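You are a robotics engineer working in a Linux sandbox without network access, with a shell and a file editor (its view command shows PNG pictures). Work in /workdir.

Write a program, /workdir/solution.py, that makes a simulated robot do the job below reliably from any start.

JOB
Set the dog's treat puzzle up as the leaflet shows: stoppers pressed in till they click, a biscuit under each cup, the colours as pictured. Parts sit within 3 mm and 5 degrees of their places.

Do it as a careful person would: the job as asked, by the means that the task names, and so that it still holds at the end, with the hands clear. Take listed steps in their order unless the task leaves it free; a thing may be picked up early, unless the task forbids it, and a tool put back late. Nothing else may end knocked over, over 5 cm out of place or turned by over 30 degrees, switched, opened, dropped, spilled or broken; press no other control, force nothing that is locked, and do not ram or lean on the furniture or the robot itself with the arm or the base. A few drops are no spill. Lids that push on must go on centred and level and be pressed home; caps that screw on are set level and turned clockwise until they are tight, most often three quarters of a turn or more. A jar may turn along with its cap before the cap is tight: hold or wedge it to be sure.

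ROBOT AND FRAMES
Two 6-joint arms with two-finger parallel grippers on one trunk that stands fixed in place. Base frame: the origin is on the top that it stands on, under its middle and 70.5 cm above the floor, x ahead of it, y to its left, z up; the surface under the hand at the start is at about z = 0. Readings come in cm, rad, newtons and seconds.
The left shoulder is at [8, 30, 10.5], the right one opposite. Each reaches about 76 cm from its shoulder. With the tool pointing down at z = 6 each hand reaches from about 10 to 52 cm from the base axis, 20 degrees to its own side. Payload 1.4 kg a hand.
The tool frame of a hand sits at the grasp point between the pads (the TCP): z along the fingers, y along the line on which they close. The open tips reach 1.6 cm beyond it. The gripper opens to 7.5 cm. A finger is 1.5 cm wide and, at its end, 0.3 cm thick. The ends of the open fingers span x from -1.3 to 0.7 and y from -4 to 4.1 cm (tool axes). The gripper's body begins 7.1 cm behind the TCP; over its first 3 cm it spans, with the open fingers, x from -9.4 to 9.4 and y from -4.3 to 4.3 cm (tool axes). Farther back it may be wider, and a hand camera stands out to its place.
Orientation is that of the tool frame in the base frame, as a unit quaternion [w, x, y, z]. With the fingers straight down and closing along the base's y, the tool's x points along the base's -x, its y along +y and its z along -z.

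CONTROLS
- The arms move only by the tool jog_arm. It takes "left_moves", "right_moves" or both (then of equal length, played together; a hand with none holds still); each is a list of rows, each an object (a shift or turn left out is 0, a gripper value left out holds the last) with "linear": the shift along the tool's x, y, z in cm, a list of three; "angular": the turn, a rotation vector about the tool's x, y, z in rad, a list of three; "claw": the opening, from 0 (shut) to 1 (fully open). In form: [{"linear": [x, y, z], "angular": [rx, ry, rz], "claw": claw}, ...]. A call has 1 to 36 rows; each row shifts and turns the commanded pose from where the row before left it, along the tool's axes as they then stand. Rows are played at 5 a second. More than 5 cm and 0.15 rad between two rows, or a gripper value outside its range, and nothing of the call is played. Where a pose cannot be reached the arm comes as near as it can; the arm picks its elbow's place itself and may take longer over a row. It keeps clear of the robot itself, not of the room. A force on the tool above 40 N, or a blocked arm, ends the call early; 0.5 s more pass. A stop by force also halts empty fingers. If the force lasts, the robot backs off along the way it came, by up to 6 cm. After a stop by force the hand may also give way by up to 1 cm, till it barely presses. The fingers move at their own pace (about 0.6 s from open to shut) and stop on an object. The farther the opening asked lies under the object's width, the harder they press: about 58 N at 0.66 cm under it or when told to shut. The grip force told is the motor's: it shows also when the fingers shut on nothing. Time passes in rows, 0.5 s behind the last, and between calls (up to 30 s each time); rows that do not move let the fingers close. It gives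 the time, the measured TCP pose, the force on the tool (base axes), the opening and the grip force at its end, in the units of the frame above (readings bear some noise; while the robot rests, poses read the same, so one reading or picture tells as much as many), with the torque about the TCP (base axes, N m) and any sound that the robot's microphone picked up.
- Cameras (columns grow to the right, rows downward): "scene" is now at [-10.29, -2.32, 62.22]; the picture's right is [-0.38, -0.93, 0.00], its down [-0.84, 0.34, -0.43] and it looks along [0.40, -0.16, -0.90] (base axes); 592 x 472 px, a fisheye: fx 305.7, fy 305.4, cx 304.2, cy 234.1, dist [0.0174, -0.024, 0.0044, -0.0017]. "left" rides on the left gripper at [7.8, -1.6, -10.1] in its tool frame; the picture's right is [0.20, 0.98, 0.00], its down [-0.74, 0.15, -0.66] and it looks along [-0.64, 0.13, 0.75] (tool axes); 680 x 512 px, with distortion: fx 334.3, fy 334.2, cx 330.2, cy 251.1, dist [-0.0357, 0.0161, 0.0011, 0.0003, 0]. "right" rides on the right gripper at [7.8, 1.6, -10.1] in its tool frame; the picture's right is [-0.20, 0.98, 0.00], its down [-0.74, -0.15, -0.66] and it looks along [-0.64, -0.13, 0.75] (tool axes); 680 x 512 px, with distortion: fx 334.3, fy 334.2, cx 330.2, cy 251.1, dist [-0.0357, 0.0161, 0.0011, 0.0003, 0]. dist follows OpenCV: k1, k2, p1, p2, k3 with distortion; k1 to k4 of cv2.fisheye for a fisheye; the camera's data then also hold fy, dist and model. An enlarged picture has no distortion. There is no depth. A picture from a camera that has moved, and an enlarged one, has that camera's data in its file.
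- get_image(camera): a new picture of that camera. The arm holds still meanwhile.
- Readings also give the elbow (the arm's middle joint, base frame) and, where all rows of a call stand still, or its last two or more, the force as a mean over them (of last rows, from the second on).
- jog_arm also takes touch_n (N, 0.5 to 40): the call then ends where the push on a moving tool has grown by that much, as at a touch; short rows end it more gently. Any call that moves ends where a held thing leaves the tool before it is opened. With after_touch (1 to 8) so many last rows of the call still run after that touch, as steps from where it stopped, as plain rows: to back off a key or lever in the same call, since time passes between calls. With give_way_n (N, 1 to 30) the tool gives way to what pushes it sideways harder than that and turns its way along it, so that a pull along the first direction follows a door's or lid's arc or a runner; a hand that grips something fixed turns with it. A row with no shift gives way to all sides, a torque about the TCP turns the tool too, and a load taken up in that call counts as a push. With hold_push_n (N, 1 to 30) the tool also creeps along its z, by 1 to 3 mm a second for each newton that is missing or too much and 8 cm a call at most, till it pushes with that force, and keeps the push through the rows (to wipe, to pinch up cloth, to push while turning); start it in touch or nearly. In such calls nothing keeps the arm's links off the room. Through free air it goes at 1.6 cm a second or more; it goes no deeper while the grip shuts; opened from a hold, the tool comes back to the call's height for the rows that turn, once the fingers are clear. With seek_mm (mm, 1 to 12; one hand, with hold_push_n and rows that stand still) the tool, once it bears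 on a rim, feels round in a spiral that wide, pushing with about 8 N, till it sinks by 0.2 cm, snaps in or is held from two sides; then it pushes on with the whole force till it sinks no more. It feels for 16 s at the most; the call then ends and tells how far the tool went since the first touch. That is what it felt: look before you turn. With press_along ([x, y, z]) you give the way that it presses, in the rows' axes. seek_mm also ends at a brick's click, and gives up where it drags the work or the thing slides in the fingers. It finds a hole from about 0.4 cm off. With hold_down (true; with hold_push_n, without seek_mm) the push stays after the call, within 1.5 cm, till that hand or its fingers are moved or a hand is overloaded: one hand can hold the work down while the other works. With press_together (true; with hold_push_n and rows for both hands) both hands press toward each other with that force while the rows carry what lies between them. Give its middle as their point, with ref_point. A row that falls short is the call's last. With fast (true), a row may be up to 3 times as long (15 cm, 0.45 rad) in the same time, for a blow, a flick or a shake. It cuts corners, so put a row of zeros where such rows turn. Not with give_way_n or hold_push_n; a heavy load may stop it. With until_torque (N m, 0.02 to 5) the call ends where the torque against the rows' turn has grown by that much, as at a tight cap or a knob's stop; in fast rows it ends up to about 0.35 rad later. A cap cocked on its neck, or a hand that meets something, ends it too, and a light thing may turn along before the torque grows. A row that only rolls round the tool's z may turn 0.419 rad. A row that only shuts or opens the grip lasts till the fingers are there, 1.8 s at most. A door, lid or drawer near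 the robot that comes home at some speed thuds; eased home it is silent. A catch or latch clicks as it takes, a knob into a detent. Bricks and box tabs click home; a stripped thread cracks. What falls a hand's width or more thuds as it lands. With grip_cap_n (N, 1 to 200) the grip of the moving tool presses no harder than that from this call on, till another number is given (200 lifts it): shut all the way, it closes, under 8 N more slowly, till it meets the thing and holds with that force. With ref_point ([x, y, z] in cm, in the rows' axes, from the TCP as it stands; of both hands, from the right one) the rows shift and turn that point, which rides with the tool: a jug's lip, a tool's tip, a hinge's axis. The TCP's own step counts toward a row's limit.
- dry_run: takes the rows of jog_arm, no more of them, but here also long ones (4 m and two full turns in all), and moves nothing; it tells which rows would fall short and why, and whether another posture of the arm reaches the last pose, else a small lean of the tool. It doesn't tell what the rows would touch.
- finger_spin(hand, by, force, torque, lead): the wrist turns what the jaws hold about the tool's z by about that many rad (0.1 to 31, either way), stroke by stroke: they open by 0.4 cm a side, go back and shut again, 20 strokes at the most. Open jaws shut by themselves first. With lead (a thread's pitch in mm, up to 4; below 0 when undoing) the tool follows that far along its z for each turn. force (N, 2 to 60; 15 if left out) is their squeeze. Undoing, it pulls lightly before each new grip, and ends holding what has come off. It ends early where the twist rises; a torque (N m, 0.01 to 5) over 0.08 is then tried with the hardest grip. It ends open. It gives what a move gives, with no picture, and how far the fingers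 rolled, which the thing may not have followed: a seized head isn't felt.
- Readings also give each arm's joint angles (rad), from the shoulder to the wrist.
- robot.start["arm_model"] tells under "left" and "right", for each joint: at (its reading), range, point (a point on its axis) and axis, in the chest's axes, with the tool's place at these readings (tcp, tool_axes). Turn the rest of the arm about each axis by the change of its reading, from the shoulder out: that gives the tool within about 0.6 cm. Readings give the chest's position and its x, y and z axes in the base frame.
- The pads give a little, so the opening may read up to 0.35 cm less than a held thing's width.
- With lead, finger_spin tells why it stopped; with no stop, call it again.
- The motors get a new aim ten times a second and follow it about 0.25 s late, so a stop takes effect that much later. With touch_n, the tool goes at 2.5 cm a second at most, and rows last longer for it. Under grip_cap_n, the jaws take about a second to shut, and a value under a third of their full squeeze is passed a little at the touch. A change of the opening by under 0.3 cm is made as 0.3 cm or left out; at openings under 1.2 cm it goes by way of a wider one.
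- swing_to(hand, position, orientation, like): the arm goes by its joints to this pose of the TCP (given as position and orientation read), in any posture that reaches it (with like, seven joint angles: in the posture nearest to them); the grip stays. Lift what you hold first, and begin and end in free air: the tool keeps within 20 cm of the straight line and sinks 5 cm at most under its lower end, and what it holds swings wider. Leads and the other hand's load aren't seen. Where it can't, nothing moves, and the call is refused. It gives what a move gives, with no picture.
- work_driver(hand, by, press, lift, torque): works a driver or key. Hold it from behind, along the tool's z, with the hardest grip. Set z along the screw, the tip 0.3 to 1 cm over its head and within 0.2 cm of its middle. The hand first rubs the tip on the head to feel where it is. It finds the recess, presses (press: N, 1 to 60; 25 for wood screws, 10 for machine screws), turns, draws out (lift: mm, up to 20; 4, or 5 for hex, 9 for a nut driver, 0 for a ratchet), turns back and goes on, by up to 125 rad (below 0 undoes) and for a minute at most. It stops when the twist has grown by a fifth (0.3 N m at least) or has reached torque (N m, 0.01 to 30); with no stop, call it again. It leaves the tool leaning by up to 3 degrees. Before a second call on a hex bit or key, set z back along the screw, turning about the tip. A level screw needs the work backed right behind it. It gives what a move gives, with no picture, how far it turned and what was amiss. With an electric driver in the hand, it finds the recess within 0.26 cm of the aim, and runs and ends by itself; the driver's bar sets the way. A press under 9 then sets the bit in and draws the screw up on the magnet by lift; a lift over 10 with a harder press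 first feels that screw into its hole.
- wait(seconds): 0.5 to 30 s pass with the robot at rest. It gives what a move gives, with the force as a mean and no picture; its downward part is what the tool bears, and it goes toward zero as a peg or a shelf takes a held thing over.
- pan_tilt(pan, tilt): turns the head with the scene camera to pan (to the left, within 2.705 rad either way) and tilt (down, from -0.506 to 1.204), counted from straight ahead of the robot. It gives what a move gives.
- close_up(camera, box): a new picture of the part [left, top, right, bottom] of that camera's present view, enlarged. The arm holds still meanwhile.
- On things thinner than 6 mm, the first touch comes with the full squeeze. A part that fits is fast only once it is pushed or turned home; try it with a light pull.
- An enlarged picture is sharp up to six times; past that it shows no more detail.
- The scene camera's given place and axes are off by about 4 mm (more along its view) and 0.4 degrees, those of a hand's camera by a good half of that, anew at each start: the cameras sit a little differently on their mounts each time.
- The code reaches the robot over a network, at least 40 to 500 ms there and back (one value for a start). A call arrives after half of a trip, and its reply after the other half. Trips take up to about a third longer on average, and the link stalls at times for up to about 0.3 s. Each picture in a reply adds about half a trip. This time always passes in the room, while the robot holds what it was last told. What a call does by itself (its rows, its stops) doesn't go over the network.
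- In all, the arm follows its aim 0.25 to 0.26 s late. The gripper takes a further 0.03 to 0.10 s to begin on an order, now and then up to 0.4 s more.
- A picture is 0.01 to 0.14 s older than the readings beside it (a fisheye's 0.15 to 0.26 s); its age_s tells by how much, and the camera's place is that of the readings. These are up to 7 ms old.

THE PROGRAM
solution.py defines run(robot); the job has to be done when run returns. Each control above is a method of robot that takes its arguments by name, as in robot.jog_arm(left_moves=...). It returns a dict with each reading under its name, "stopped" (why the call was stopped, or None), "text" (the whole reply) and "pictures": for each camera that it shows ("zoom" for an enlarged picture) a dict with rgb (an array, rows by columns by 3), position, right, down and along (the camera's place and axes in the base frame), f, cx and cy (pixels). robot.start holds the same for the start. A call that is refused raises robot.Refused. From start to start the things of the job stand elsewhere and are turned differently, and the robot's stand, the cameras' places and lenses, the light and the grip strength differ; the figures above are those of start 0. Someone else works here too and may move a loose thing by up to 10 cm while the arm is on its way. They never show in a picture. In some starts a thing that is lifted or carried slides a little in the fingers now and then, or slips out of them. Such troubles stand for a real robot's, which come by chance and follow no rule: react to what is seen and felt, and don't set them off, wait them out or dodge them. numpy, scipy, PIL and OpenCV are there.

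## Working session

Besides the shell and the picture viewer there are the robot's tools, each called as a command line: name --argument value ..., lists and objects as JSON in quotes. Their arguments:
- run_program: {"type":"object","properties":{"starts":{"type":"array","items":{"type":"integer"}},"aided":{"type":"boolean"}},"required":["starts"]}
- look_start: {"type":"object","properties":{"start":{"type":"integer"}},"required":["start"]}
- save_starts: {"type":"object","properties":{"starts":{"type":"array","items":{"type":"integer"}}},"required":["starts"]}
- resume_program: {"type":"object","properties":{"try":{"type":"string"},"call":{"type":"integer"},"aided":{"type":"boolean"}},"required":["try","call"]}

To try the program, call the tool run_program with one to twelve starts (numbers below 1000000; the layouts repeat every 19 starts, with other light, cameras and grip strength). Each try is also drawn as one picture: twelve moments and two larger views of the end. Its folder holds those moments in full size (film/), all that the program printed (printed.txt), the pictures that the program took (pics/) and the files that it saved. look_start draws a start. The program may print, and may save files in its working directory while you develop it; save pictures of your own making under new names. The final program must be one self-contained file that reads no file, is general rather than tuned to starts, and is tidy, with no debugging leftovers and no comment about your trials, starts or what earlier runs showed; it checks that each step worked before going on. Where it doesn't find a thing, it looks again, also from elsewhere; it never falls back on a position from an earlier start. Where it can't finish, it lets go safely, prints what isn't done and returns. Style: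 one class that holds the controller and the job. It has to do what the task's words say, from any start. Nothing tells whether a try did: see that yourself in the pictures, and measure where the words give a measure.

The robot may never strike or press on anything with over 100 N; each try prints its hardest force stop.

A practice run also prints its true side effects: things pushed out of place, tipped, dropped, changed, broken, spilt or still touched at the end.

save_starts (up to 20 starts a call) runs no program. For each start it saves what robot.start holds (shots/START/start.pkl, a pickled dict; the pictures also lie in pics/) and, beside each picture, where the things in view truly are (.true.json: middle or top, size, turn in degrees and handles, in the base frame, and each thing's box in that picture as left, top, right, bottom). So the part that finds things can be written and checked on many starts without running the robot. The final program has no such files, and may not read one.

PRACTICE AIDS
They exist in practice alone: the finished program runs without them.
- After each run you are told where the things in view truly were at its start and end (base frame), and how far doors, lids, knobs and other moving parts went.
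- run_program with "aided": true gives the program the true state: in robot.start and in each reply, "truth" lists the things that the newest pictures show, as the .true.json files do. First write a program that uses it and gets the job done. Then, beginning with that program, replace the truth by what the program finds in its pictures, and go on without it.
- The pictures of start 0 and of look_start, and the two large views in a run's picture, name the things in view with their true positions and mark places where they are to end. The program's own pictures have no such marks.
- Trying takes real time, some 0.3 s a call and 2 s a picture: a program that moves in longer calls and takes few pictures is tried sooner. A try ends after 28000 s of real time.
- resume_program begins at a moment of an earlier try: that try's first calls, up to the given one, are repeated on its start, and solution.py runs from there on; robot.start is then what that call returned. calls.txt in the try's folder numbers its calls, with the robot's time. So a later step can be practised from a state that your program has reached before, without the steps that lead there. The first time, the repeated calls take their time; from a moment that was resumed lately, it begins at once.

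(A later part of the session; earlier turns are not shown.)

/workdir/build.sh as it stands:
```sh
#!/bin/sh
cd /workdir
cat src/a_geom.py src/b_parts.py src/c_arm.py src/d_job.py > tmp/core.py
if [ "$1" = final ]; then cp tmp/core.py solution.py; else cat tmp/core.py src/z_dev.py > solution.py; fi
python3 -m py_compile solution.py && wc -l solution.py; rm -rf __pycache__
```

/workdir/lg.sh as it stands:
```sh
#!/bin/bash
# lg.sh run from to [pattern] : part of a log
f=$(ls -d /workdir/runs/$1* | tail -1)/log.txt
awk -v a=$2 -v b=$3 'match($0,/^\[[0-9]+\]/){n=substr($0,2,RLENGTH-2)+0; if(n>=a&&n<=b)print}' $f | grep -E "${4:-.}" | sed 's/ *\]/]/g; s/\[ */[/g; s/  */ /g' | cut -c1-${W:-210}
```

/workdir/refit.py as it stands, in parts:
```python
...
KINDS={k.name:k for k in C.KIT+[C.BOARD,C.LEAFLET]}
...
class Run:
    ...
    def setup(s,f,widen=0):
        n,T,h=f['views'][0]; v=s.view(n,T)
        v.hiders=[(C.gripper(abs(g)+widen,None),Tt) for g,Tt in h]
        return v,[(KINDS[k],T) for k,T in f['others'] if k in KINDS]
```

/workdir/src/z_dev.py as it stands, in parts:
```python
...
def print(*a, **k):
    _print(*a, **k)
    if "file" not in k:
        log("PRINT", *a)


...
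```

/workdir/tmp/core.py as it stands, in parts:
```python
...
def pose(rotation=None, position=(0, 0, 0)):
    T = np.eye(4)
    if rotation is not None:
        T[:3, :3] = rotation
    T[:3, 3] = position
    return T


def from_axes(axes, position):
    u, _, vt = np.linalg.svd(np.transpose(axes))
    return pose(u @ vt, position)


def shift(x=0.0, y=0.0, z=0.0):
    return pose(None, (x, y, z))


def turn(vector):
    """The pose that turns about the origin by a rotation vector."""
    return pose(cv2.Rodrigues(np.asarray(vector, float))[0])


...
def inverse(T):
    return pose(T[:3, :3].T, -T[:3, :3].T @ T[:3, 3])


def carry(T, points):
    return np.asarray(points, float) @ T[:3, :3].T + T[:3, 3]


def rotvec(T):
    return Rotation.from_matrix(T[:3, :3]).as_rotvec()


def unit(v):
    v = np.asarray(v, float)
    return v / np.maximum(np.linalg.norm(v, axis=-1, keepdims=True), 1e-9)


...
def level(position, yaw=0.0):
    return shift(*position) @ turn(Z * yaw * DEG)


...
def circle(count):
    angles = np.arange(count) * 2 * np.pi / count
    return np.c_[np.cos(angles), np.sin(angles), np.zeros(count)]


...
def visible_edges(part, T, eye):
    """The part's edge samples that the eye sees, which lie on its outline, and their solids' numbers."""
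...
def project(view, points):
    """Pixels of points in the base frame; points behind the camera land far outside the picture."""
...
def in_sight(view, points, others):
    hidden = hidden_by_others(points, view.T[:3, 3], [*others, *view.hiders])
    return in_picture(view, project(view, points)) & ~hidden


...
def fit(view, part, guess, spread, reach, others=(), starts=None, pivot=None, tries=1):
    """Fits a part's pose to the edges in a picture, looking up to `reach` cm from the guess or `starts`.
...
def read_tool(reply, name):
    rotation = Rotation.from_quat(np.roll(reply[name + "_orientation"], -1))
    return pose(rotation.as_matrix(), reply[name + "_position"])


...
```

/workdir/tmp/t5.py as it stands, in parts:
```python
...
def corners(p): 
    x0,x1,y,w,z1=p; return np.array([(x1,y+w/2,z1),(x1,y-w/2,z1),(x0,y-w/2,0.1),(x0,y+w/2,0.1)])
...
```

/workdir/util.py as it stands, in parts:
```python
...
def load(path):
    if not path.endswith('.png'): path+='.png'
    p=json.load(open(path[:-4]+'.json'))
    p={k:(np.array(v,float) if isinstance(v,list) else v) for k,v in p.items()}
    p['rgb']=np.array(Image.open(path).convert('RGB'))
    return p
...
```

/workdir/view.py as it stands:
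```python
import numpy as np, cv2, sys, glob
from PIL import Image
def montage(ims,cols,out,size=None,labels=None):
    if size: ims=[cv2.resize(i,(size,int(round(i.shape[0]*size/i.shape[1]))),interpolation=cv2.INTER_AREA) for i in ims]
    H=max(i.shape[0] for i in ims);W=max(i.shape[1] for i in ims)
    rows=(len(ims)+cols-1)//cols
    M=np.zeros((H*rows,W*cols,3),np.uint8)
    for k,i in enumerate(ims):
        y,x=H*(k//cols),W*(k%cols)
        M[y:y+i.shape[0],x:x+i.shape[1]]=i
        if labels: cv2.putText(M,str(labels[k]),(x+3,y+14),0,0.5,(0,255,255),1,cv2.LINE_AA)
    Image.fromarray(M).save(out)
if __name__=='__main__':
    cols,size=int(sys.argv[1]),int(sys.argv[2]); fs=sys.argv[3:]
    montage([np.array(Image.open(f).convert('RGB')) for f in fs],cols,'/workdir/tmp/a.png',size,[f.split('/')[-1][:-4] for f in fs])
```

```bash
cd /workdir && W=230 ./lg.sh 042_start8 55 90; python3 show.py 042_start8 3 520 67 69 83
```

```text
[55] jog right 7 {} t 161.0 P [31.77, -0.85, 20.05] F [-0.7, -1.7, -1.0] gap 2.43 0.1
[56] fit board share 0.76 sight 0.36 col 0.96 at [30.67 -9.79 0.16] yaw 1.1 tilt 0.2 d [0.05 -0.05 -0.03 0.01 0.03 -0.]
[56] fit upright share 0.46 sight 0.74 col 0.95 at [35.62 -1.4 1.09] yaw 1.6 tilt 0.5 d [0.1 0.01 -0. -0.02 -0.43 0.59]
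[56] CONFIRM upright [0.1 0.01 -0. -0.02 -0.43 0.59]
[56] STEP upright [5. 0. 0.9]
[56] PLAN upright [35.6 -40.7 0.42] right yaw 2 lean 22 0.1s
[57] jog right 27 {} t 168.2 P [32.35, -41.12, 19.46] F [0.4, 0.1, 0.7] gap 3.62 0.1
[58] fit upright share 0.47 sight 1.00 col 0.78 at [35.16 -41.17 0.33] yaw 2.6 tilt 1.0 d [-0.44 -0.46 -0.09 -0.85 0.56 0.44]
[59] jog right 1 {} t 170.1 P [32.23, -41.32, 19.35] F [-0.3, -0.4, -0.6] gap 3.62 0.1
[60] jog right 5 {'touch_n': 12} t 173.9 P [34.72, -41.48, 12.86] F [0.5, 0.3, 0.9] gap 3.62 0.0
[61] fit upright share 0.49 sight 1.00 col 0.67 at [35.43 -41.03 0.34] yaw 2.9 tilt 0.9 d [0.28 0.14 0.02 -0.1 -0.39 0.33]
[62] jog right 2 {'touch_n': 10} t 176.3 P [35.52, -41.24, 10.85] F [0.0, -0.5, 0.3] gap 3.62 0.1
[63] jog right 1 {'touch_n': 10} t 177.4 P [35.61, -41.03, 10.65] F [-0.4, -0.4, 0.0] gap 3.62 0.1
[64] jog right 1 {'touch_n': 10} t 178.4 P [35.68, -41.11, 10.73] F [-0.6, 0.6, 0.2] gap 3.62 0.2
[65] jog right 3 {'grip_cap_n': 55} t 180.1 P [35.76, -41.17, 10.74] F [0.1, 0.0, 0.2] gap 1.54 60.5
[66] jog right 3 {} t 181.5 P [35.78, -41.14, 13.46] F [-0.8, -0.1, -2.0] gap 1.54 59.9
[67] fit upright share 0.55 sight 0.62 col 0.74 at [35.22 -40.96 3.12] yaw 2.9 tilt 1.2 d [-0.13 -0. 0.04 0.15 0.52 0.]
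[68] jog right 22 {} t 187.9 P [36.64, -12.81, 15.52] F [2.4, -4.2, 1.5] gap 1.54 59.4
[68] PRINT Setback: the right arm was stopped on its way
[69] jog right 5 {} t 189.8 P [35.94, -10.36, 21.45] F [-0.7, -0.2, -1.8] gap 1.54 59.7
[70] jog right 2 {} t 191.0 P [36.63, -12.51, 22.06] F [-1.9, -2.2, -2.1] gap 1.54 59.7
[71] jog right 35 {} t 198.9 P [14.6, -52.66, 22.6] F [0.8, -0.2, 0.4] gap 1.54 59.8
[73] fit board share 0.64 sight 0.93 col 0.92 at [28.38 -3.71 0.] yaw 8.8 tilt 0.0 d [0.18 -0.11 0. -0.04 -0.01 -0.19]
[75] fit bottle share 0.09 sight 1.00 col 0.85 at [31.66 42.78 7.12] yaw -51.1 tilt 0.2 d [0.21 -0.03 0.06 -0.11 -0.12 -1.11]
[75] fit bottle share 0.10 sight 1.00 col 0.89 at [35.71 48.03 7.05] yaw -42.8 tilt 0.2 d [0.36 0.15 -0.01 -0.17 -0.11 -2.82]
[75] fit bottle share 0.11 sight 1.00 col 0.78 at [29.17 39.9 7.01] yaw -40.2 tilt 0.3 d [-0.33 -0.57 -0.05 -0.23 -0.12 -0.18]
[75] fit bottle share 0.09 sight 1.00 col 0.86 at [34.17 46.1 7.08] yaw -51.1 tilt 0.2 d [0.38 0.17 0.02 -0.16 -0.19 -1.05]
[75] fit bottle share 0.19 sight 1.00 col 0.43 at [42.16 28.75 7.11] yaw 41.6 tilt 0.1 d [-0.6 -0.02 0.05 -0. 0.08 1.61]
[75] fit stopper share 0.78 sight 1.00 col 0.96 at [23.25 15.68 0.21] yaw -0.0 tilt 0.1 d [-0.01 0.17 -0.19 -0.03 0.14 0.]
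[75] fit stopper share 0.73 sight 1.00 col 0.94 at [30.66 13.61 0.12] yaw 0.0 tilt 0.2 d [-0.01 0.05 -0.28 0.04 0.15 0.]
[75] fit stopper share 0.15 sight 1.00 col 0.95 at [11.89 35.19 0.43] yaw -0.0 tilt 0.0 d [0.33 -0.21 0.03 -0. -0.03 -0.]
[75] fit stopper share 0.13 sight 1.00 col 0.97 at [16.52 40.86 0.39] yaw -0.0 tilt 0.0 d [-0.11 -0.39 -0.01 -0. -0.02 -0.]
[75] fit stopper share 0.10 sight 1.00 col 0.97 at [14.8 39.51 0.38] yaw 0.0 tilt 0.0 d [-0.27 -0.18 -0.02 0. 0.01 0.]
[75] fit biscuit share 0.57 sight 1.00 col 0.95 at [24.46 23.36 0.3] yaw 0.0 tilt 0.0 d [0.03 0.05 -0.1 0.02 0.02 0.]
[75] fit biscuit share 0.57 sight 1.00 col 0.93 at [23.73 35.75 0.33] yaw -0.0 tilt 0.1 d [0.08 -0.04 -0.07 -0.05 0.02 -0.]
[75] fit biscuit share 0.58 sight 1.00 col 0.93 at [24.07 29.55 0.35] yaw -0.0 tilt 0.0 d [0.03 0. -0.05 -0.02 0.03 0.]
[75] fit biscuit share 0.21 sight 1.00 col 0.97 at [16.01 35.84 0.39] yaw 0.0 tilt 0.0 d [-0.23 -0.34 -0.01 0.02 0.02 0.]
[75] fit biscuit share 0.25 sight 1.00 col 0.97 at [29.37 40.96 0.42] yaw 0.0 tilt 0.0 d [0.26 0.1 0.02 -0.03 -0.04 0.]
[75] fit biscuit share 0.17 sight 0.61 col 0.92 at [41.59 7.59 0.41] yaw 0.0 tilt 0.0 d [0.39 -0.51 0.01 0. 0.01 0.]
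[75] fit biscuit share 0.16 sight 0.85 col 0.85 at [38.33 8.31 0.4] yaw 0.0 tilt 0.0 d [-0.14 0.6 0. 0.01 0.01 -0.]
[75] fit red cup share 0.56 sight 1.00 col 0.98 at [35.6 27.35 0.5] yaw 0.0 tilt 0.2 d [-0.53 -0.25 0.1 0.09 0.19 0.]
[75] fit red cup share 0.14 sight 1.00 col 0.93 at [34.44 27.14 0.38] yaw -0.0 tilt 0.0 d [0.65 -0.07 -0.02 -0.04 0.01 -0.]
[75] fit red cup share 0.10 sight 1.00 col 0.17 at [37.52 29.53 0.42] yaw 0.0 tilt 0.1 d [-0.17 -0.02 0.02 -0.08 -0.09 -0.]
[75] fit red cup share 0.14 sight 1.00 col 0.78 at [38.1 27.58 0.43] yaw 0.0 tilt 0.0 d [-0.37 -0.02 0.03 -0.01 -0.03 0.]
[75] fit red cup share 0.06 sight 1.00 col 0.95 at [32.56 25.66 0.4] yaw 0.0 tilt 0.0 d [-0.45 0.4 0. 0.04 0. -0.]
[75] fit yellow cup share 0.65 sight 1.00 col 0.98 at [36.12 19.07 0.49] yaw -0.0 tilt 0.2 d [-0.4 0.05 0.09 0.08 -0.2 0.]
[75] fit yellow cup share 0.21 sight 1.00 col 0.96 at [35.39 18.49 0.42] yaw -0.0 tilt 0.0 d [0.82 0.25 0.02 0.05 -0. -0.]
[75] fit yellow cup share 0.15 sight 1.00 col 0.09 at [38.46 21.04 0.42] yaw 0.0 tilt 0.1 d [0.38 0.46 0.02 -0.03 -0.04 0.]
[75] fit blue cup share 0.56 sight 1.00 col 0.96 at [35.05 35.58 0.59] yaw 0.0 tilt 0.2 d [-0.3 -0.21 0.19 0.17 0.15 0.]
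[75] fit blue cup share 0.16 sight 1.00 col 0.92 at [34.02 35.25 0.42] yaw 0.0 tilt 0.2 d [0.62 0.24 0.02 -0.11 -0.13 -0.]
[75] fit blue cup share 0.16 sight 1.00 col 0.93 at [36.56 36.34 0.3] yaw 0.0 tilt 0.2 d [-0.74 -0.23 -0.1 -0.18 -0.1 0.]
[75] fit blue cup share 0.10 sight 1.00 col 0.89 at [31.7 34.69 0.4] yaw -0.0 tilt 0.0 d [0.25 0.46 -0. 0.04 0. -0.]
[77] fit upright share 0.32 sight 1.00 col 0.91 at [38.73 -49.06 0.43] yaw -40.4 tilt 0.1 d [0.26 -0.22 0.03 0.04 -0.07 -0.43]
[77] fit upright share 0.32 sight 1.00 col 0.93 at [36.3 -47. 0.43] yaw -40.3 tilt 0.1 d [-0.61 0.28 0.03 0.08 -0.03 -0.33]
[77] fit upright share 0.28 sight 1.00 col 0.92 at [41.44 -51.33 0.34] yaw -39.0 tilt 0.0 d [-0.15 0.24 -0.06 -0.01 -0.01 0.97]
[77] fit upright share 0.27 sight 1.00 col 0.91 at [43.28 -53.27 0.21] yaw -49.6 tilt 0.7 d [0.13 -0.14 -0.19 0.36 -0.61 0.36]
[77] fit upright share 0.31 sight 1.00 col 0.93 at [35.19 -46.05 0.5] yaw -40.4 tilt 0.1 d [0.23 -0.33 0.1 0.09 -0.01 -0.37]
[77] fit bottle share 0.51 sight 1.00 col 0.93 at [25.2 -34.84 7.14] yaw 2.6 tilt 0.8 d [-0.01 -0.04 0.08 -0.54 -0.53 2.64]
[77] fit bottle share 0.12 sight 1.00 col 0.06 at [21.89 -32.7 7.22] yaw -79.3 tilt 0.1 d [-0.2 -0.24 0.16 0.07 -0.13 0.72]
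[77] fit bottle share 0.17 sight 1.00 col 0.11 at [31.44 -34.22 7.22] yaw -30.8 tilt 0.1 d [-0.01 0.58 0.16 0.08 0.01 -0.76]
[77] fit bottle share 0.10 sight 1.00 col 0.80 at [16.13 -33.78 7.09] yaw -28.7 tilt 0.3 d [-0.11 -0.15 0.03 0.14 -0.25 1.32]
[77] fit bottle share 0.13 sight 1.00 col 0.64 at [43.16 -51.55 7.02] yaw 46.5 tilt 0.2 d [0.01 0.02 -0.04 0.2 -0.08 -3.49]
[77] fit bottle share 0.13 sight 1.00 col 0.78 at [28.27 -35.5 7.02] yaw 27.6 tilt 0.2 d [0.72 -0.31 -0.04 0.19 -0.08 -2.4]
[79] fit upright share 0.23 sight 0.72 col 0.50 at [39.51 7.02 0.48] yaw 10.5 tilt 0.1 d [0.26 0.48 0.08 -0.1 -0.1 0.46]
[79] fit bottle share 0.18 sight 1.00 col 0.70 at [42.1 -5.09 7.03] yaw -34.1 tilt 0.1 d [0.9 0.07 -0.03 -0.14 -0. -4.11]
[79] fit bottle share 0.20 sight 1.00 col 0.70 at [44.49 -5.12 7.1] yaw -33.5 tilt 0.3 d [0.95 0.04 0.04 -0.32 -0.05 -3.5]
[79] fit bottle share 0.20 sight 0.85 col 0.68 at [38.78 7.58 6.81] yaw 59.3 tilt 0.1 d [0.31 0.26 -0.25 -0.02 0.15 -0.69]
[79] fit bottle share 0.15 sight 0.89 col 0.51 at [42.22 8.07 6.99] yaw 80.1 tilt 0.4 d [-0.15 -0.03 -0.07 0.41 0.07 0.13]
[80] jog right 22 {} t 236.1 P [24.17, -40.66, 24.27] F [0.5, -0.1, -2.6] gap 1.54 60.2
[81] fit upright share 0.44 sight 1.00 col 0.97 at [26.41 -43.04 0.4] yaw -15.7 tilt 0.5 d [0.03 -0.05 0. -0.44 0.31 -5.7]
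[81] fit upright share 0.38 sight 0.88 col 0.98 at [30.36 -46.39 0.71] yaw 56.3 tilt 0.4 d [-1.09 0.89 0.31 -0.29 0.2 -3.73]
[81] fit upright share 0.39 sight 0.95 col 0.98 at [30.33 -46.38 -0.23] yaw 56.1 tilt 0.5 d [0.83 -0.66 -0.63 -0.46 0.07 -3.87]
[81] fit upright share 0.34 sight 0.84 col 0.96 at [24.53 -41.98 0.44] yaw -54.7 tilt 0.7 d [0.1 -0.16 0.04 -0.52 0.45 5.28]
[81] fit upright share 0.29 sight 0.88 col 0.98 at [32.79 -48.86 0.32] yaw 16.0 tilt 0.4 d [-0.22 -0.02 -0.08 -0.33 0.14 -3.98]
[81] fit bottle share 0.72 sight 0.91 col 0.93 at [25.3 -47.59 7.12] yaw 3.0 tilt 1.4 d [0.09 0.08 0.06 -1.41 0.33 2.99]
[81] fit bottle share 0.17 sight 0.98 col 0.75 at [35.59 -65.08 7.12] yaw 17.7 tilt 0.4 d [-0.15 0.14 0.06 -0.23 0.27 -2.28]
[81] fit bottle share 0.16 sight 1.00 col 0.28 at [28.56 -53.13 7.25] yaw 58.2 tilt 0.7 d [0.23 -0.39 0.19 -0.02 0.72 -1.77]
[82] jog right 34 {} t 250.1 P [32.85, -2.67, 16.34] F [-0.8, 0.1, 10.2] gap 1.54 60.3
[83] fit upright share 0.31 sight 0.61 col 0.95 at [33.57 -3.04 6.23] yaw 9.4 tilt 4.2 d [0.3 0.01 0.17 0.27 -3.39 0.39]
[83] PRINT Setback: the upright is not seen in the fingers
[84] jog right 4 {} t 252.8 P [33.08, -2.48, 20.48] F [-1.0, -1.4, -2.2] gap 1.54 59.5
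[85] jog right 36 {} t 261.1 P [16.18, -52.38, 27.42] F [0.2, 1.3, -0.9] gap 1.54 59.6
[86] jog right 8 {} t 263.5 P [14.46, -52.45, 22.27] F [0.8, -0.5, -0.2] gap 1.54 59.7
[88] fit board share 0.63 sight 0.93 col 0.92 at [28.38 -3.71 0.] yaw 8.8 tilt 0.0 d [0.18 -0.11 0. 0. -0. -0.19]
[90] fit bottle share 0.09 sight 1.00 col 0.80 at [30.07 41.32 7.08] yaw -51.5 tilt 0.1 d [-0.21 -0.32 0.02 -0.09 -0.01 -1.54]
[90] fit bottle share 0.10 sight 1.00 col 0.89 at [35.75 48.85 7.03] yaw -51.2 tilt 0.2 d [0.01 0.58 -0.03 -0.14 -0.1 -1.23]
[90] fit bottle share 0.09 sight 1.00 col 0.84 at [31.62 43. 6.96] yaw -40.5 tilt 0.3 d [-0.22 -0.2 -0.1 -0.13 -0.29 -0.5]
[90] fit bottle share 0.09 sight 1.00 col 0.86 at [34.27 46.23 6.96] yaw -56.6 tilt 0.3 d [0.09 -0.09 -0.1 -0.21 -0.16 3.39]
[90] fit bottle share 0.18 sight 1.00 col 0.43 at [42.64 28.83 6.85] yaw 41.9 tilt 0.3 d [-0.12 0.06 -0.21 0.26 0.19 1.95]
[90] fit stopper share 0.78 sight 1.00 col 0.95 at [23.27 15.7 0.18] yaw -0.0 tilt 0.1 d [0.01 0.19 -0.22 -0.04 0.1 -0.]
[90] fit stopper share 0.73 sight 1.00 col 0.94 at [30.66 13.61 0.15] yaw 0.0 tilt 0.1 d [-0.01 0.05 -0.25 0.06 0.11 0.]
[90] fit stopper share 0.14 sight 1.00 col 0.95 at [11.93 35.21 0.41] yaw 0.0 tilt 0.0 d [0.37 -0.19 0.01 -0.01 -0.03 -0.]
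[90] fit stopper share 0.12 sight 1.00 col 0.97 at [17.49 40.43 0.43] yaw 0.0 tilt 0.1 d [0.47 -0.43 0.03 0.06 0.01 -0.]
[90] fit stopper share 0.10 sight 1.00 col 0.97 at [14.83 39.5 0.37] yaw 0.0 tilt 0.0 d [-0.24 -0.19 -0.03 0. 0.02 0.]
[90] fit biscuit share 0.54 sight 1.00 col 0.96 at [24.49 23.39 0.25] yaw 0.0 tilt 0.0 d [0.06 0.08 -0.15 0.02 0.03 0.]
[90] fit biscuit share 0.58 sight 1.00 col 0.93 at [23.74 35.77 0.32] yaw -0.0 tilt 0.0 d [0.09 -0.02 -0.08 -0.02 0.01 -0.]
[90] fit biscuit share 0.59 sight 1.00 col 0.92 at [24.05 29.53 0.39] yaw -0.0 tilt 0.0 d [0.01 -0.02 -0.01 -0.01 0.04 -0.]
[90] fit biscuit share 0.21 sight 1.00 col 0.97 at [16. 35.88 0.4] yaw 0.0 tilt 0.0 d [-0.24 -0.3 -0. 0. 0.02 -0.]
[90] fit biscuit share 0.24 sight 1.00 col 0.94 at [29.67 41.27 0.42] yaw 0.0 tilt 0.1 d [0.17 0.02 0.02 -0.05 -0.04 0.]
[90] fit biscuit share 0.16 sight 0.61 col 0.93 at [41.59 7.57 0.43] yaw -0.0 tilt 0.0 d [0.39 -0.53 0.03 -0. 0.01 0.]
[90] fit biscuit share 0.13 sight 0.43 col 0.89 at [37.7 7.59 0.37] yaw 0.0 tilt 0.0 d [-0.77 -0.12 -0.03 0.01 0. -0.]
[90] fit red cup share 0.56 sight 1.00 col 0.98 at [35.57 27.33 0.54] yaw 0.0 tilt 0.2 d [-0.56 -0.27 0.14 0.09 0.19 0.]
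[90] fit red cup share 0.14 sight 1.00 col 0.95 at [34.56 27.13 0.43] yaw -0.0 tilt 0.1 d [0.77 -0.08 0.03 0.07 -0.02 0.]
[90] fit red cup share 0.08 sight 1.00 col 0.12 at [38.44 30.28 0.44] yaw 0.0 tilt 0.0 d [0.75 0.73 0.04 0. 0.03 -0.]
[90] fit red cup share 0.15 sight 1.00 col 0.64 at [38.48 27.7 0.38] yaw 0.0 tilt 0.1 d [0.01 0.1 -0.02 0.1 0.06 -0.]
[90] fit red cup share 0.07 sight 1.00 col 0.96 at [32.89 25.79 0.43] yaw 0.0 tilt 0.0 d [-0.12 0.53 0.03 0.04 0. -0.]
[90] fit yellow cup share 0.65 sight 1.00 col 0.98 at [36.11 19.07 0.51] yaw -0.0 tilt 0.2 d [-0.41 0.05 0.11 0.07 -0.19 0.]
[90] fit yellow cup share 0.22 sight 1.00 col 0.97 at [35.62 18.62 0.34] yaw -0.0 tilt 0.1 d [1.05 0.38 -0.06 -0.02 -0.06 -0.]
[90] fit yellow cup share 0.15 sight 1.00 col 0.66 at [38.22 20.85 0.37] yaw -0.0 tilt 0.1 d [0.14 0.27 -0.03 0.05 -0.02 0.]
[90] fit blue cup share 0.57 sight 1.00 col 0.96 at [35.03 35.57 0.62] yaw 0.0 tilt 0.2 d [-0.32 -0.22 0.22 0.08 0.15 0.]
[90] fit blue cup share 0.16 sight 1.00 col 0.91 at [33.99 35.26 0.41] yaw 0.0 tilt 0.1 d [0.59 0.25 0.01 -0.12 -0.05 -0.]
[90] fit blue cup share 0.14 sight 1.00 col 0.91 at [36.69 36.37 0.3] yaw 0.0 tilt 0.1 d [-0.61 -0.2 -0.1 -0.1 -0.02 -0.]
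[90] fit blue cup share 0.09 sight 1.00 col 0.89 at [31.7 34.7 0.42] yaw -0.0 tilt 0.0 d [0.25 0.47 0.02 0.01 -0. 0.]Traceback (most recent call last):
  File "/workdir/show.py", line 12, in <module>
    k=files[n]
      ~~~~~^^^
KeyError: 69
```

View /workdir/tmp/a.png

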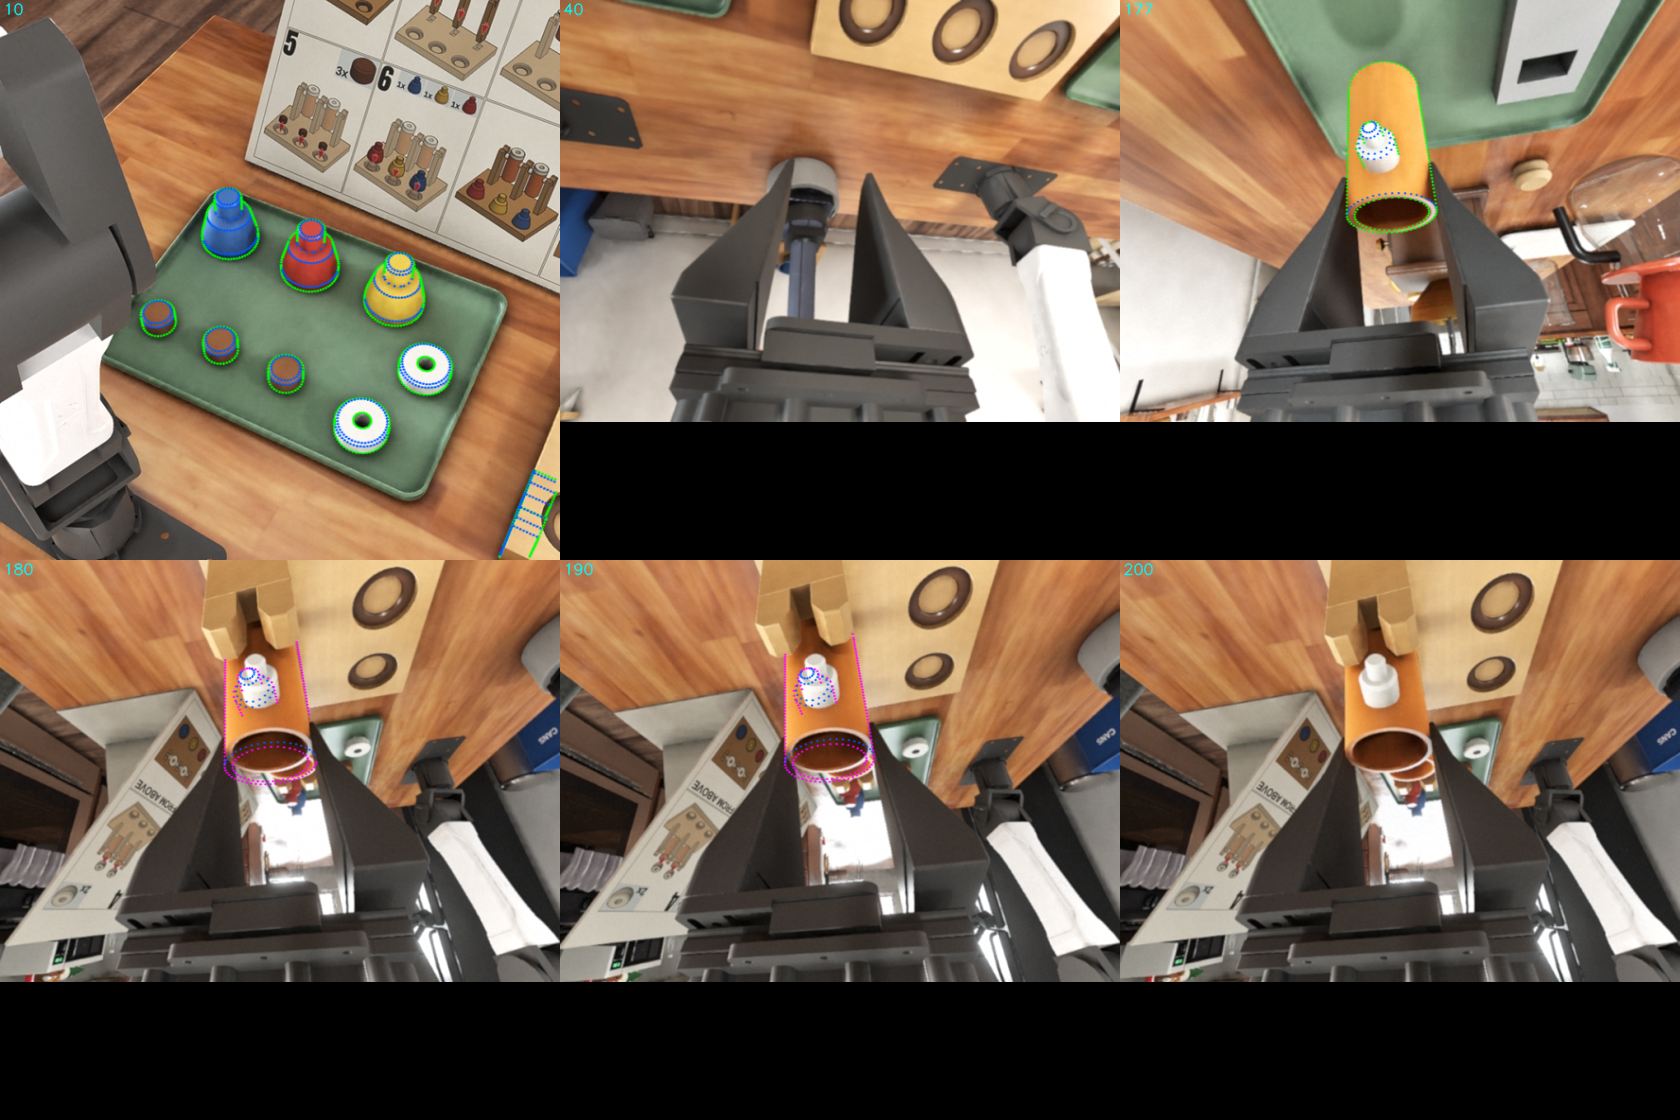

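```bash
cd /workdir && python3 show.py 042_start8 2 620 67 83
```

```text
(no output)
```

View /workdir/tmp/a.png

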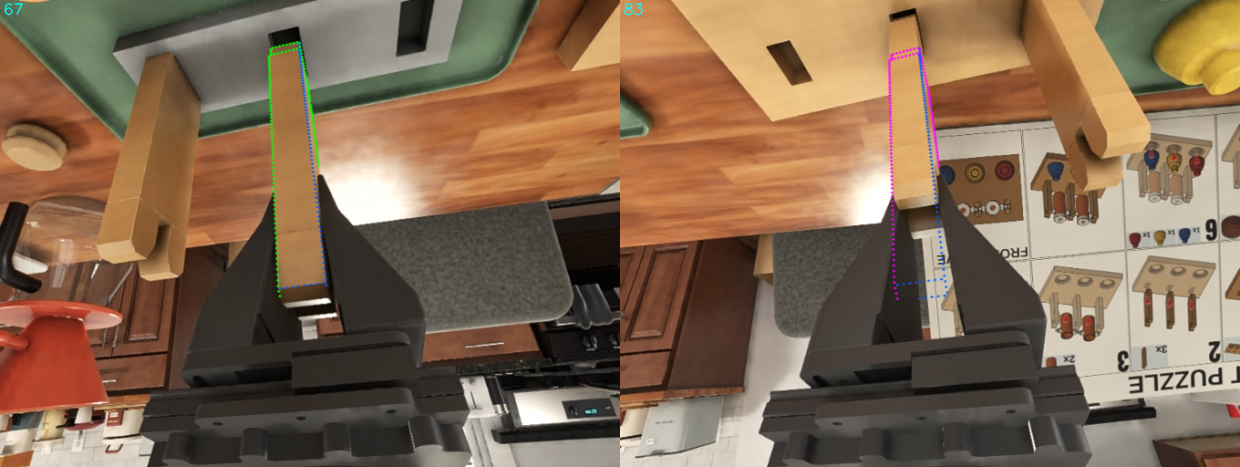

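```bash
cd /workdir && ls runs/042_start8 runs/042_start8/film; cat > tmp/t1.py <<'E'
import pickle,sys,numpy as np
sys.path.insert(0,'/workdir/tmp'); import core as C
np.set_printoptions(precision=2, suppress=True, linewidth=200)
R=pickle.load(open('/workdir/runs/042_start8/replies.pkl','rb'))
d={n:(name,kw,r) for n,name,kw,r in R}
T=C.read_tool(d[66][2],'right')
for row in d[68][1]['right_moves']:
    T=T@C.pose(C.turn(row['angular'])[:3,:3],row['linear']); print(T[:3,3],end=' ')
E
python3 tmp/t1.py; grep -v "^ *$" runs/042_start8/printed.txt | head
```

```text
runs/042_start8:
calls.txt
film
film.png
fits.pkl
log.txt
pics
printed.txt
replies.pkl
solution.py
states.pkl

runs/042_start8/film:
00_0s.png
01_22s.png
02_44s.png
03_73s.png
04_92s.png
05_122s.png
06_139s.png
07_168s.png
08_188s.png
09_236s.png
10_264s.png
11_316s.png
[ 35.79 -41.14  15.29] [ 35.79 -41.14  15.29] [ 35.89 -40.93  15.29] [ 36.16 -40.3   15.29] [ 36.59 -39.25  15.29] [ 37.12 -37.8   15.28] [ 37.7  -35.96  15.28] [ 38.25 -33.78  15.27] [ 38.72 -31.31  15.27] [ 39.03 -28.61  15.26] [ 39.15 -25.77  15.25] [ 39.06 -22.9   15.24] [ 38.76 -20.1   15.23] [ 38.29 -17.46  15.22] [ 37.71 -15.09  15.21] [ 37.08 -13.05  15.21] [ 36.48 -11.41  15.2 ] [ 35.99 -10.21  15.2 ] [35.67 -9.49 15.2 ] [35.56 -9.24 15.2 ] [35.56 -9.24 15.2 ] [35.56 -9.25 14.8 ] Setback: the right arm was stopped on its way
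Setback: the upright is not seen in the fingers
Setback: the upright is not seen in the fingers
 ~~~~~~~~~~~~~~^^^^^^^^^^^^
  File "solution.py", line 1259, in fit_in
    raise RuntimeError(f"the {kind.name} could not be put in its place")
RuntimeError: the upright could not be put in its place
calls 98 real 538 s, cpu 100 s
```

```bash
cd /workdir && ./build.sh && cat > tmp/t2.py <<'E'
import sys,time; sys.path.insert(0,'/workdir')
from refit import *
def heldfits(r):
    return [f for f in r.fits if f['part'] in KINDS and f['pivot'] is not None and f['starts'] and len(f['starts'])==2]
def wide(v,kind,f,others):
    guess=f['guess']; tool=guess@f['pivot']
    pad=C.carry(f['pivot'],C.PAD)
    y=f['pivot'][:3,1]; y=C.unit(y*[1,1,0])
    pivot=C.from_axes([np.cross(y,C.Z),y,C.Z],pad)
    slack=kind.points[:,2].max()-pad[2]
    out=[]
    for d in np.arange(0,slack+0.6,0.7):
        g=guess@C.shift(z=-d); pv=C.shift(z=d)@pivot
        res=C.fit(v,kind,g,(0.4,0.08,0.6,1,8,6 if kind is C.BOTTLE else 0.7),0.6,others,pivot=pv,tries=3)
        out.append((d,res))
    return out
if __name__=='__main__':
  for name,n in (('042_start8',67),('042_start8',83),('042_start6',177),('042_start6',180)):
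    r=Run(name)
    for f in heldfits(r):
        if f['views'][0][0]!=n: continue
        v,others=r.setup(f); kind=KINDS[f['part']]
        t=time.time(); out=wide(v,kind,f,others); print(name,n,time.time()-t)
        for d,res in out:
            D=C.inverse(f['guess'])@res.T
            print('  %.1f share %.2f sight %.2f score %.2f'%(d,res.share,res.sight,res.score),D[:3,3],np.degrees(C.rotvec(D)))
E
python3 tmp/t2.py
```

```text
1445 solution.py
042_start8 67 1.201402187347412
  0.0 share 0.55 sight 0.62 score 0.62 [-0.13  0.    0.04] [0.19 0.53 0.01]
  0.7 share 0.54 sight 0.64 score 0.58 [-0.04 -0.01 -0.1 ] [0.13 0.17 0.17]
  1.4 share 0.49 sight 0.70 score 0.53 [-0.02 -0.02 -0.66] [ 0.01 -0.19  0.12]
  2.1 share 0.40 sight 0.76 score 0.40 [-0.09  0.04 -2.06] [ 0.66  1.18 -0.  ]
  2.8 share 0.38 sight 0.82 score 0.39 [-0.07  0.02 -2.96] [0.38 0.76 0.13]
  3.5 share 0.34 sight 0.89 score 0.36 [-0.05  0.   -3.82] [0.2  0.3  0.11]
  4.2 share 0.34 sight 0.89 score 0.36 [-0.04  0.   -3.83] [0.2  0.35 0.13]
  4.9 share 0.33 sight 0.90 score 0.34 [ 0.08 -0.03 -4.38] [-0.01 -0.47  0.21]
042_start8 83 1.1383967399597168
  0.0 share 0.31 sight 0.62 score 0.35 [ 0.11 -0.02  0.16] [ 0.02 -2.4   0.4 ]
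  0.7 share 0.33 sight 0.66 score 0.34 [-0.05  0.02 -0.43] [ 0.4  -1.05  0.05]
  1.4 share 0.31 sight 0.82 score 0.33 [-0.05  0.03 -1.46] [ 0.33 -1.13 -0.07]
  2.1 share 0.33 sight 0.86 score 0.35 [-0.22  0.01 -2.54] [0.25 0.51 0.23]
  2.8 share 0.36 sight 0.87 score 0.39 [-0.08  0.01 -2.77] [ 0.2  -0.61  0.16]
  3.5 share 0.40 sight 0.78 score 0.43 [-0.04  0.05 -3.82] [ 0.4  -1.02 -0.19]
  4.2 share 0.44 sight 0.82 score 0.49 [ 0.31 -0.03 -3.72] [-0.04 -2.76  0.27]
  4.9 share 0.34 sight 0.73 score 0.39 [ 0.61 -0.05 -4.99] [-0.14 -3.83  0.42]
042_start6 177 0.41962504386901855
  0.0 share 0.59 sight 1.00 score 0.56 [0.03 0.1  0.02] [ 0.06 -0.62  0.16]
  0.7 share 0.59 sight 1.00 score 0.56 [0.03 0.1  0.02] [ 0.06 -0.62  0.18]
  1.4 share 0.29 sight 1.00 score 0.27 [ 0.03  0.06 -1.09] [ 0.62 -0.78 -2.15]
042_start6 180 0.5724217891693115
  0.0 share 0.29 sight 0.85 score 0.26 [-0.02  0.29 -0.35] [ 1.22 -0.1  -0.9 ]
  0.7 share 0.39 sight 0.77 score 0.33 [ 0.08  0.61 -0.93] [-0.   -0.02 -1.9 ]
  1.4 share 0.34 sight 0.81 score 0.32 [-0.02  0.31 -1.22] [ 1.33 -0.07 -0.51]
```

```bash
cd /workdir && cat > tmp/t3.py <<'E'
import sys,time,cv2; sys.path.insert(0,'/workdir'); sys.path.insert(0,'/workdir/tmp')
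from t2 import *
from view import montage
def draw(v,kind,T,others,box,size=520):
    x0,y0,x1,y1=box; sc=size/(x1-x0); im=cv2.resize(v.rgb[y0:y1,x0:x1],None,fx=sc,fy=sc,interpolation=cv2.INTER_CUBIC)
    s,o,_=C.visible_edges(kind,T,v.T[:3,3]); k=C.in_sight(v,C.carry(T,s[:,:3]),others); s,o=s[k],o[k]
    for u,kk in zip((C.project(v,C.carry(T,s[:,:3]))-[x0,y0]+.5)*sc-.5,o):
        if abs(u).max()<3000: cv2.circle(im,(int(round(u[0]*16)),int(round(u[1]*16))),13,(0,255,0) if kk else (0,90,255),-1,cv2.LINE_AA,4)
    return im
if __name__=='__main__':
  r=Run('042_start6'); ims=[]
  for n in (177,180):
    f=[f for f in heldfits(r) if f['views'][0][0]==n][0]
    v,others=r.setup(f); kind=KINDS[f['part']]
    print('tool in part', f['pivot'][:3,3], f['pivot'][:3,1], v.hiders[0][0].solids[2].corners[:,1].min())
    for d in (0,0.4,0.8):
      for roll in (-8,0,8):
        g=f['guess']@C.level((0,0,-d),roll)
        res=C.fit(v,kind,g,(0.5,0.5,0.5,5,5,8),0.6,others,pivot=np.eye(4),tries=5)
        D=C.inverse(f['guess'])@res.T
        print(n,d,roll,'share %.2f sight %.2f score %.2f'%(res.share,res.sight,res.score),D[:3,3],np.degrees(C.rotvec(D)))
        if (d,roll)==(0,0) or res.score>best.score: best=res
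    ims.append(draw(v,kind,best.T,others,(220,50,440,310)))
  montage(ims,2,'/workdir/tmp/a.png',520,[177,180])
E
python3 tmp/t3.py; W=200 ./lg.sh 042_start6 172 181 "jog|bottle"
```

```text
tool in part [-0.    0.54  1.14] [1.   0.01 0.  ] 2.41
177 0 -8 share 0.49 sight 1.00 score 0.45 [0.03 0.09 0.01] [ 0.16 -0.63 -6.75]
[172] fit bottle share 0.61 sight 1.00 col 0.72 at [26.66 -46.66 7.22] yaw 0.2 tilt 1.8 d [-0.04 -0.06 -0.06 -0.04 0.1 -0.07]
[173] jog right 2 {'touch_n': 10} t 366.0 P [26.75, -45.61, 8.54] F [0.2, -0.1, -0.1] gap 6.2 0.0
[174] jog right 1 {'touch_n': 10} t 366.8 P [26.7, -45.88, 8.39] F [0.0, 0.0, 0.5] gap 6.2 0.1
[175] jog right 3 {'grip_cap_n': 25} t 369.2 P [26.74, -45.93, 8.28] F [1.4, -0.9, 0.9] gap 4.12 21.0
[176] jog right 3 {} t 370.5 P [26.57, -45.74, 10.91] F [-0.2, 0.7, -1.1] gap 4.12 20.8
[177] fit bottle share 0.59 sight 1.00 col 0.62 at [26.39 -46.42 9.91] yaw 0.3 tilt 1.3 d [0.03 0.1 0.01 0.07 -0.62 0.17]
[178] jog right 36 {} t 379.3 P [34.79, -26.6, 26.76] F [1.8, 0.1, 0.1] gap 4.09 26.1
[179] jog right 18 {} t 383.5 P [34.43, -13.36, 19.09] F [0.6, -0.2, -1.4] gap 4.09 25.8
[180] fit bottle share 0.31 sight 0.78 col 0.57 at [33.97 -13.77 17.66] yaw -178.0 tilt 1.4 d [-0.01 -0.46 -0.28 -0.99 -0.39 -0.31]
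[180] PRINT Setback: the bottle is not seen in the fingers
[181] jog right 2 {} t 385.4 P [34.19, -13.44, 22.12] F [-2.0, 0.0, -1.4] gap 4.09 26.1Traceback (most recent call last):
  File "/workdir/tmp/t3.py", line 22, in <module>
    if (d,roll)==(0,0) or res.score>best.score: best=res
                                    ^^^^
NameError: name 'best' is not defined
```

View /workdir/tmp/a.png

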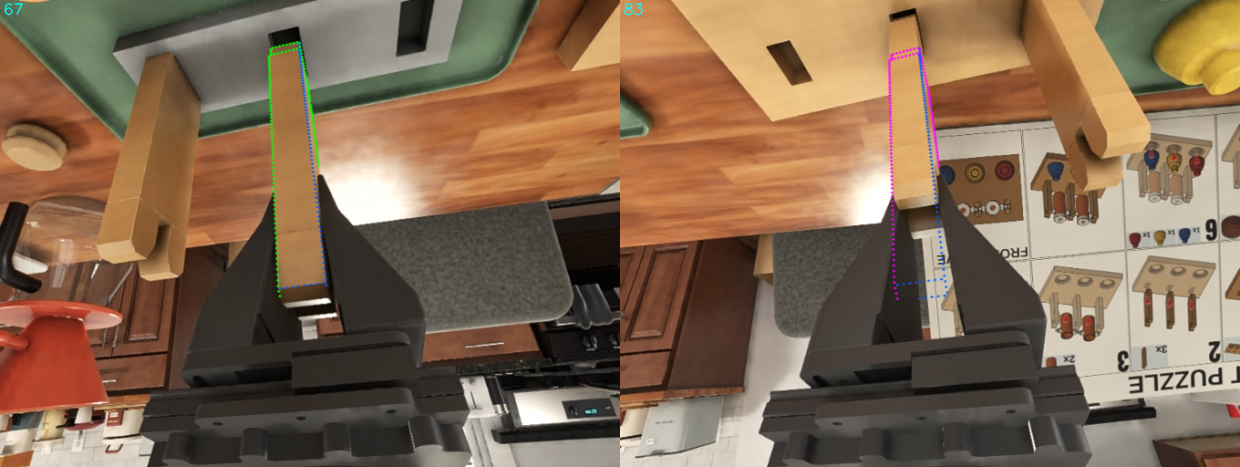

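```bash
cd /workdir && sed -i 's/(d,roll)==(0,0)/(d,roll)==(0,-8)/' tmp/t3.py && python3 tmp/t3.py
```

```text
tool in part [-0.    0.54  1.14] [1.   0.01 0.  ] 2.41
177 0 -8 share 0.49 sight 1.00 score 0.45 [0.03 0.09 0.01] [ 0.16 -0.63 -6.75]
177 0 0 share 0.59 sight 1.00 score 0.56 [0.03 0.1  0.02] [ 0.07 -0.63  0.16]
177 0 8 share 0.48 sight 1.00 score 0.44 [0.03 0.09 0.01] [ 0.1  -0.66  8.83]
177 0.4 -8 share 0.49 sight 1.00 score 0.45 [0.03 0.1  0.01] [ 0.15 -0.63 -6.8 ]
177 0.4 0 share 0.59 sight 1.00 score 0.56 [0.03 0.1  0.02] [ 0.06 -0.62  0.16]
177 0.4 8 share 0.48 sight 1.00 score 0.44 [0.03 0.09 0.01] [ 0.11 -0.66  8.21]
177 0.8 -8 share 0.48 sight 1.00 score 0.44 [0.03 0.09 0.01] [ 0.2  -0.64 -6.93]
177 0.8 0 share 0.59 sight 1.00 score 0.56 [0.03 0.1  0.01] [ 0.06 -0.65  0.15]
177 0.8 8 share 0.48 sight 1.00 score 0.43 [0.03 0.09 0.01] [ 0.1  -0.66  7.92]
tool in part [-0.    0.54  1.14] [1.   0.01 0.  ] 2.395
180 0 -8 share 0.29 sight 0.78 score 0.28 [ 0.07  0.54 -0.24] [ 1.63 -0.18 -7.04]
180 0 0 share 0.29 sight 0.85 score 0.26 [-0.02  0.31 -0.34] [ 0.92 -0.07 -0.83]
180 0 8 share 0.27 sight 0.79 score 0.26 [0.07 0.54 0.1 ] [ 1.61 -0.37  7.66]
180 0.4 -8 share 0.45 sight 0.77 score 0.39 [ 0.09  0.65 -0.74] [-0.74  0.23 -4.15]
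180 0.4 0 share 0.33 sight 0.79 score 0.31 [ 0.08  0.18 -0.96] [-0.29 -0.37 -3.13]
180 0.4 8 share 0.31 sight 0.76 score 0.30 [ 0.07  0.58 -0.74] [ 1.01 -0.24  8.48]
180 0.8 -8 share 0.51 sight 0.82 score 0.48 [ 0.    0.4  -1.04] [-0.84  0.33 -4.78]
180 0.8 0 share 0.51 sight 0.77 score 0.49 [ 0.05  0.53 -1.09] [ 2.17 -0.46 -4.25]
180 0.8 8 share 0.36 sight 0.81 score 0.34 [-0.02  0.32 -1.22] [ 1.26 -0.14  7.17]
```

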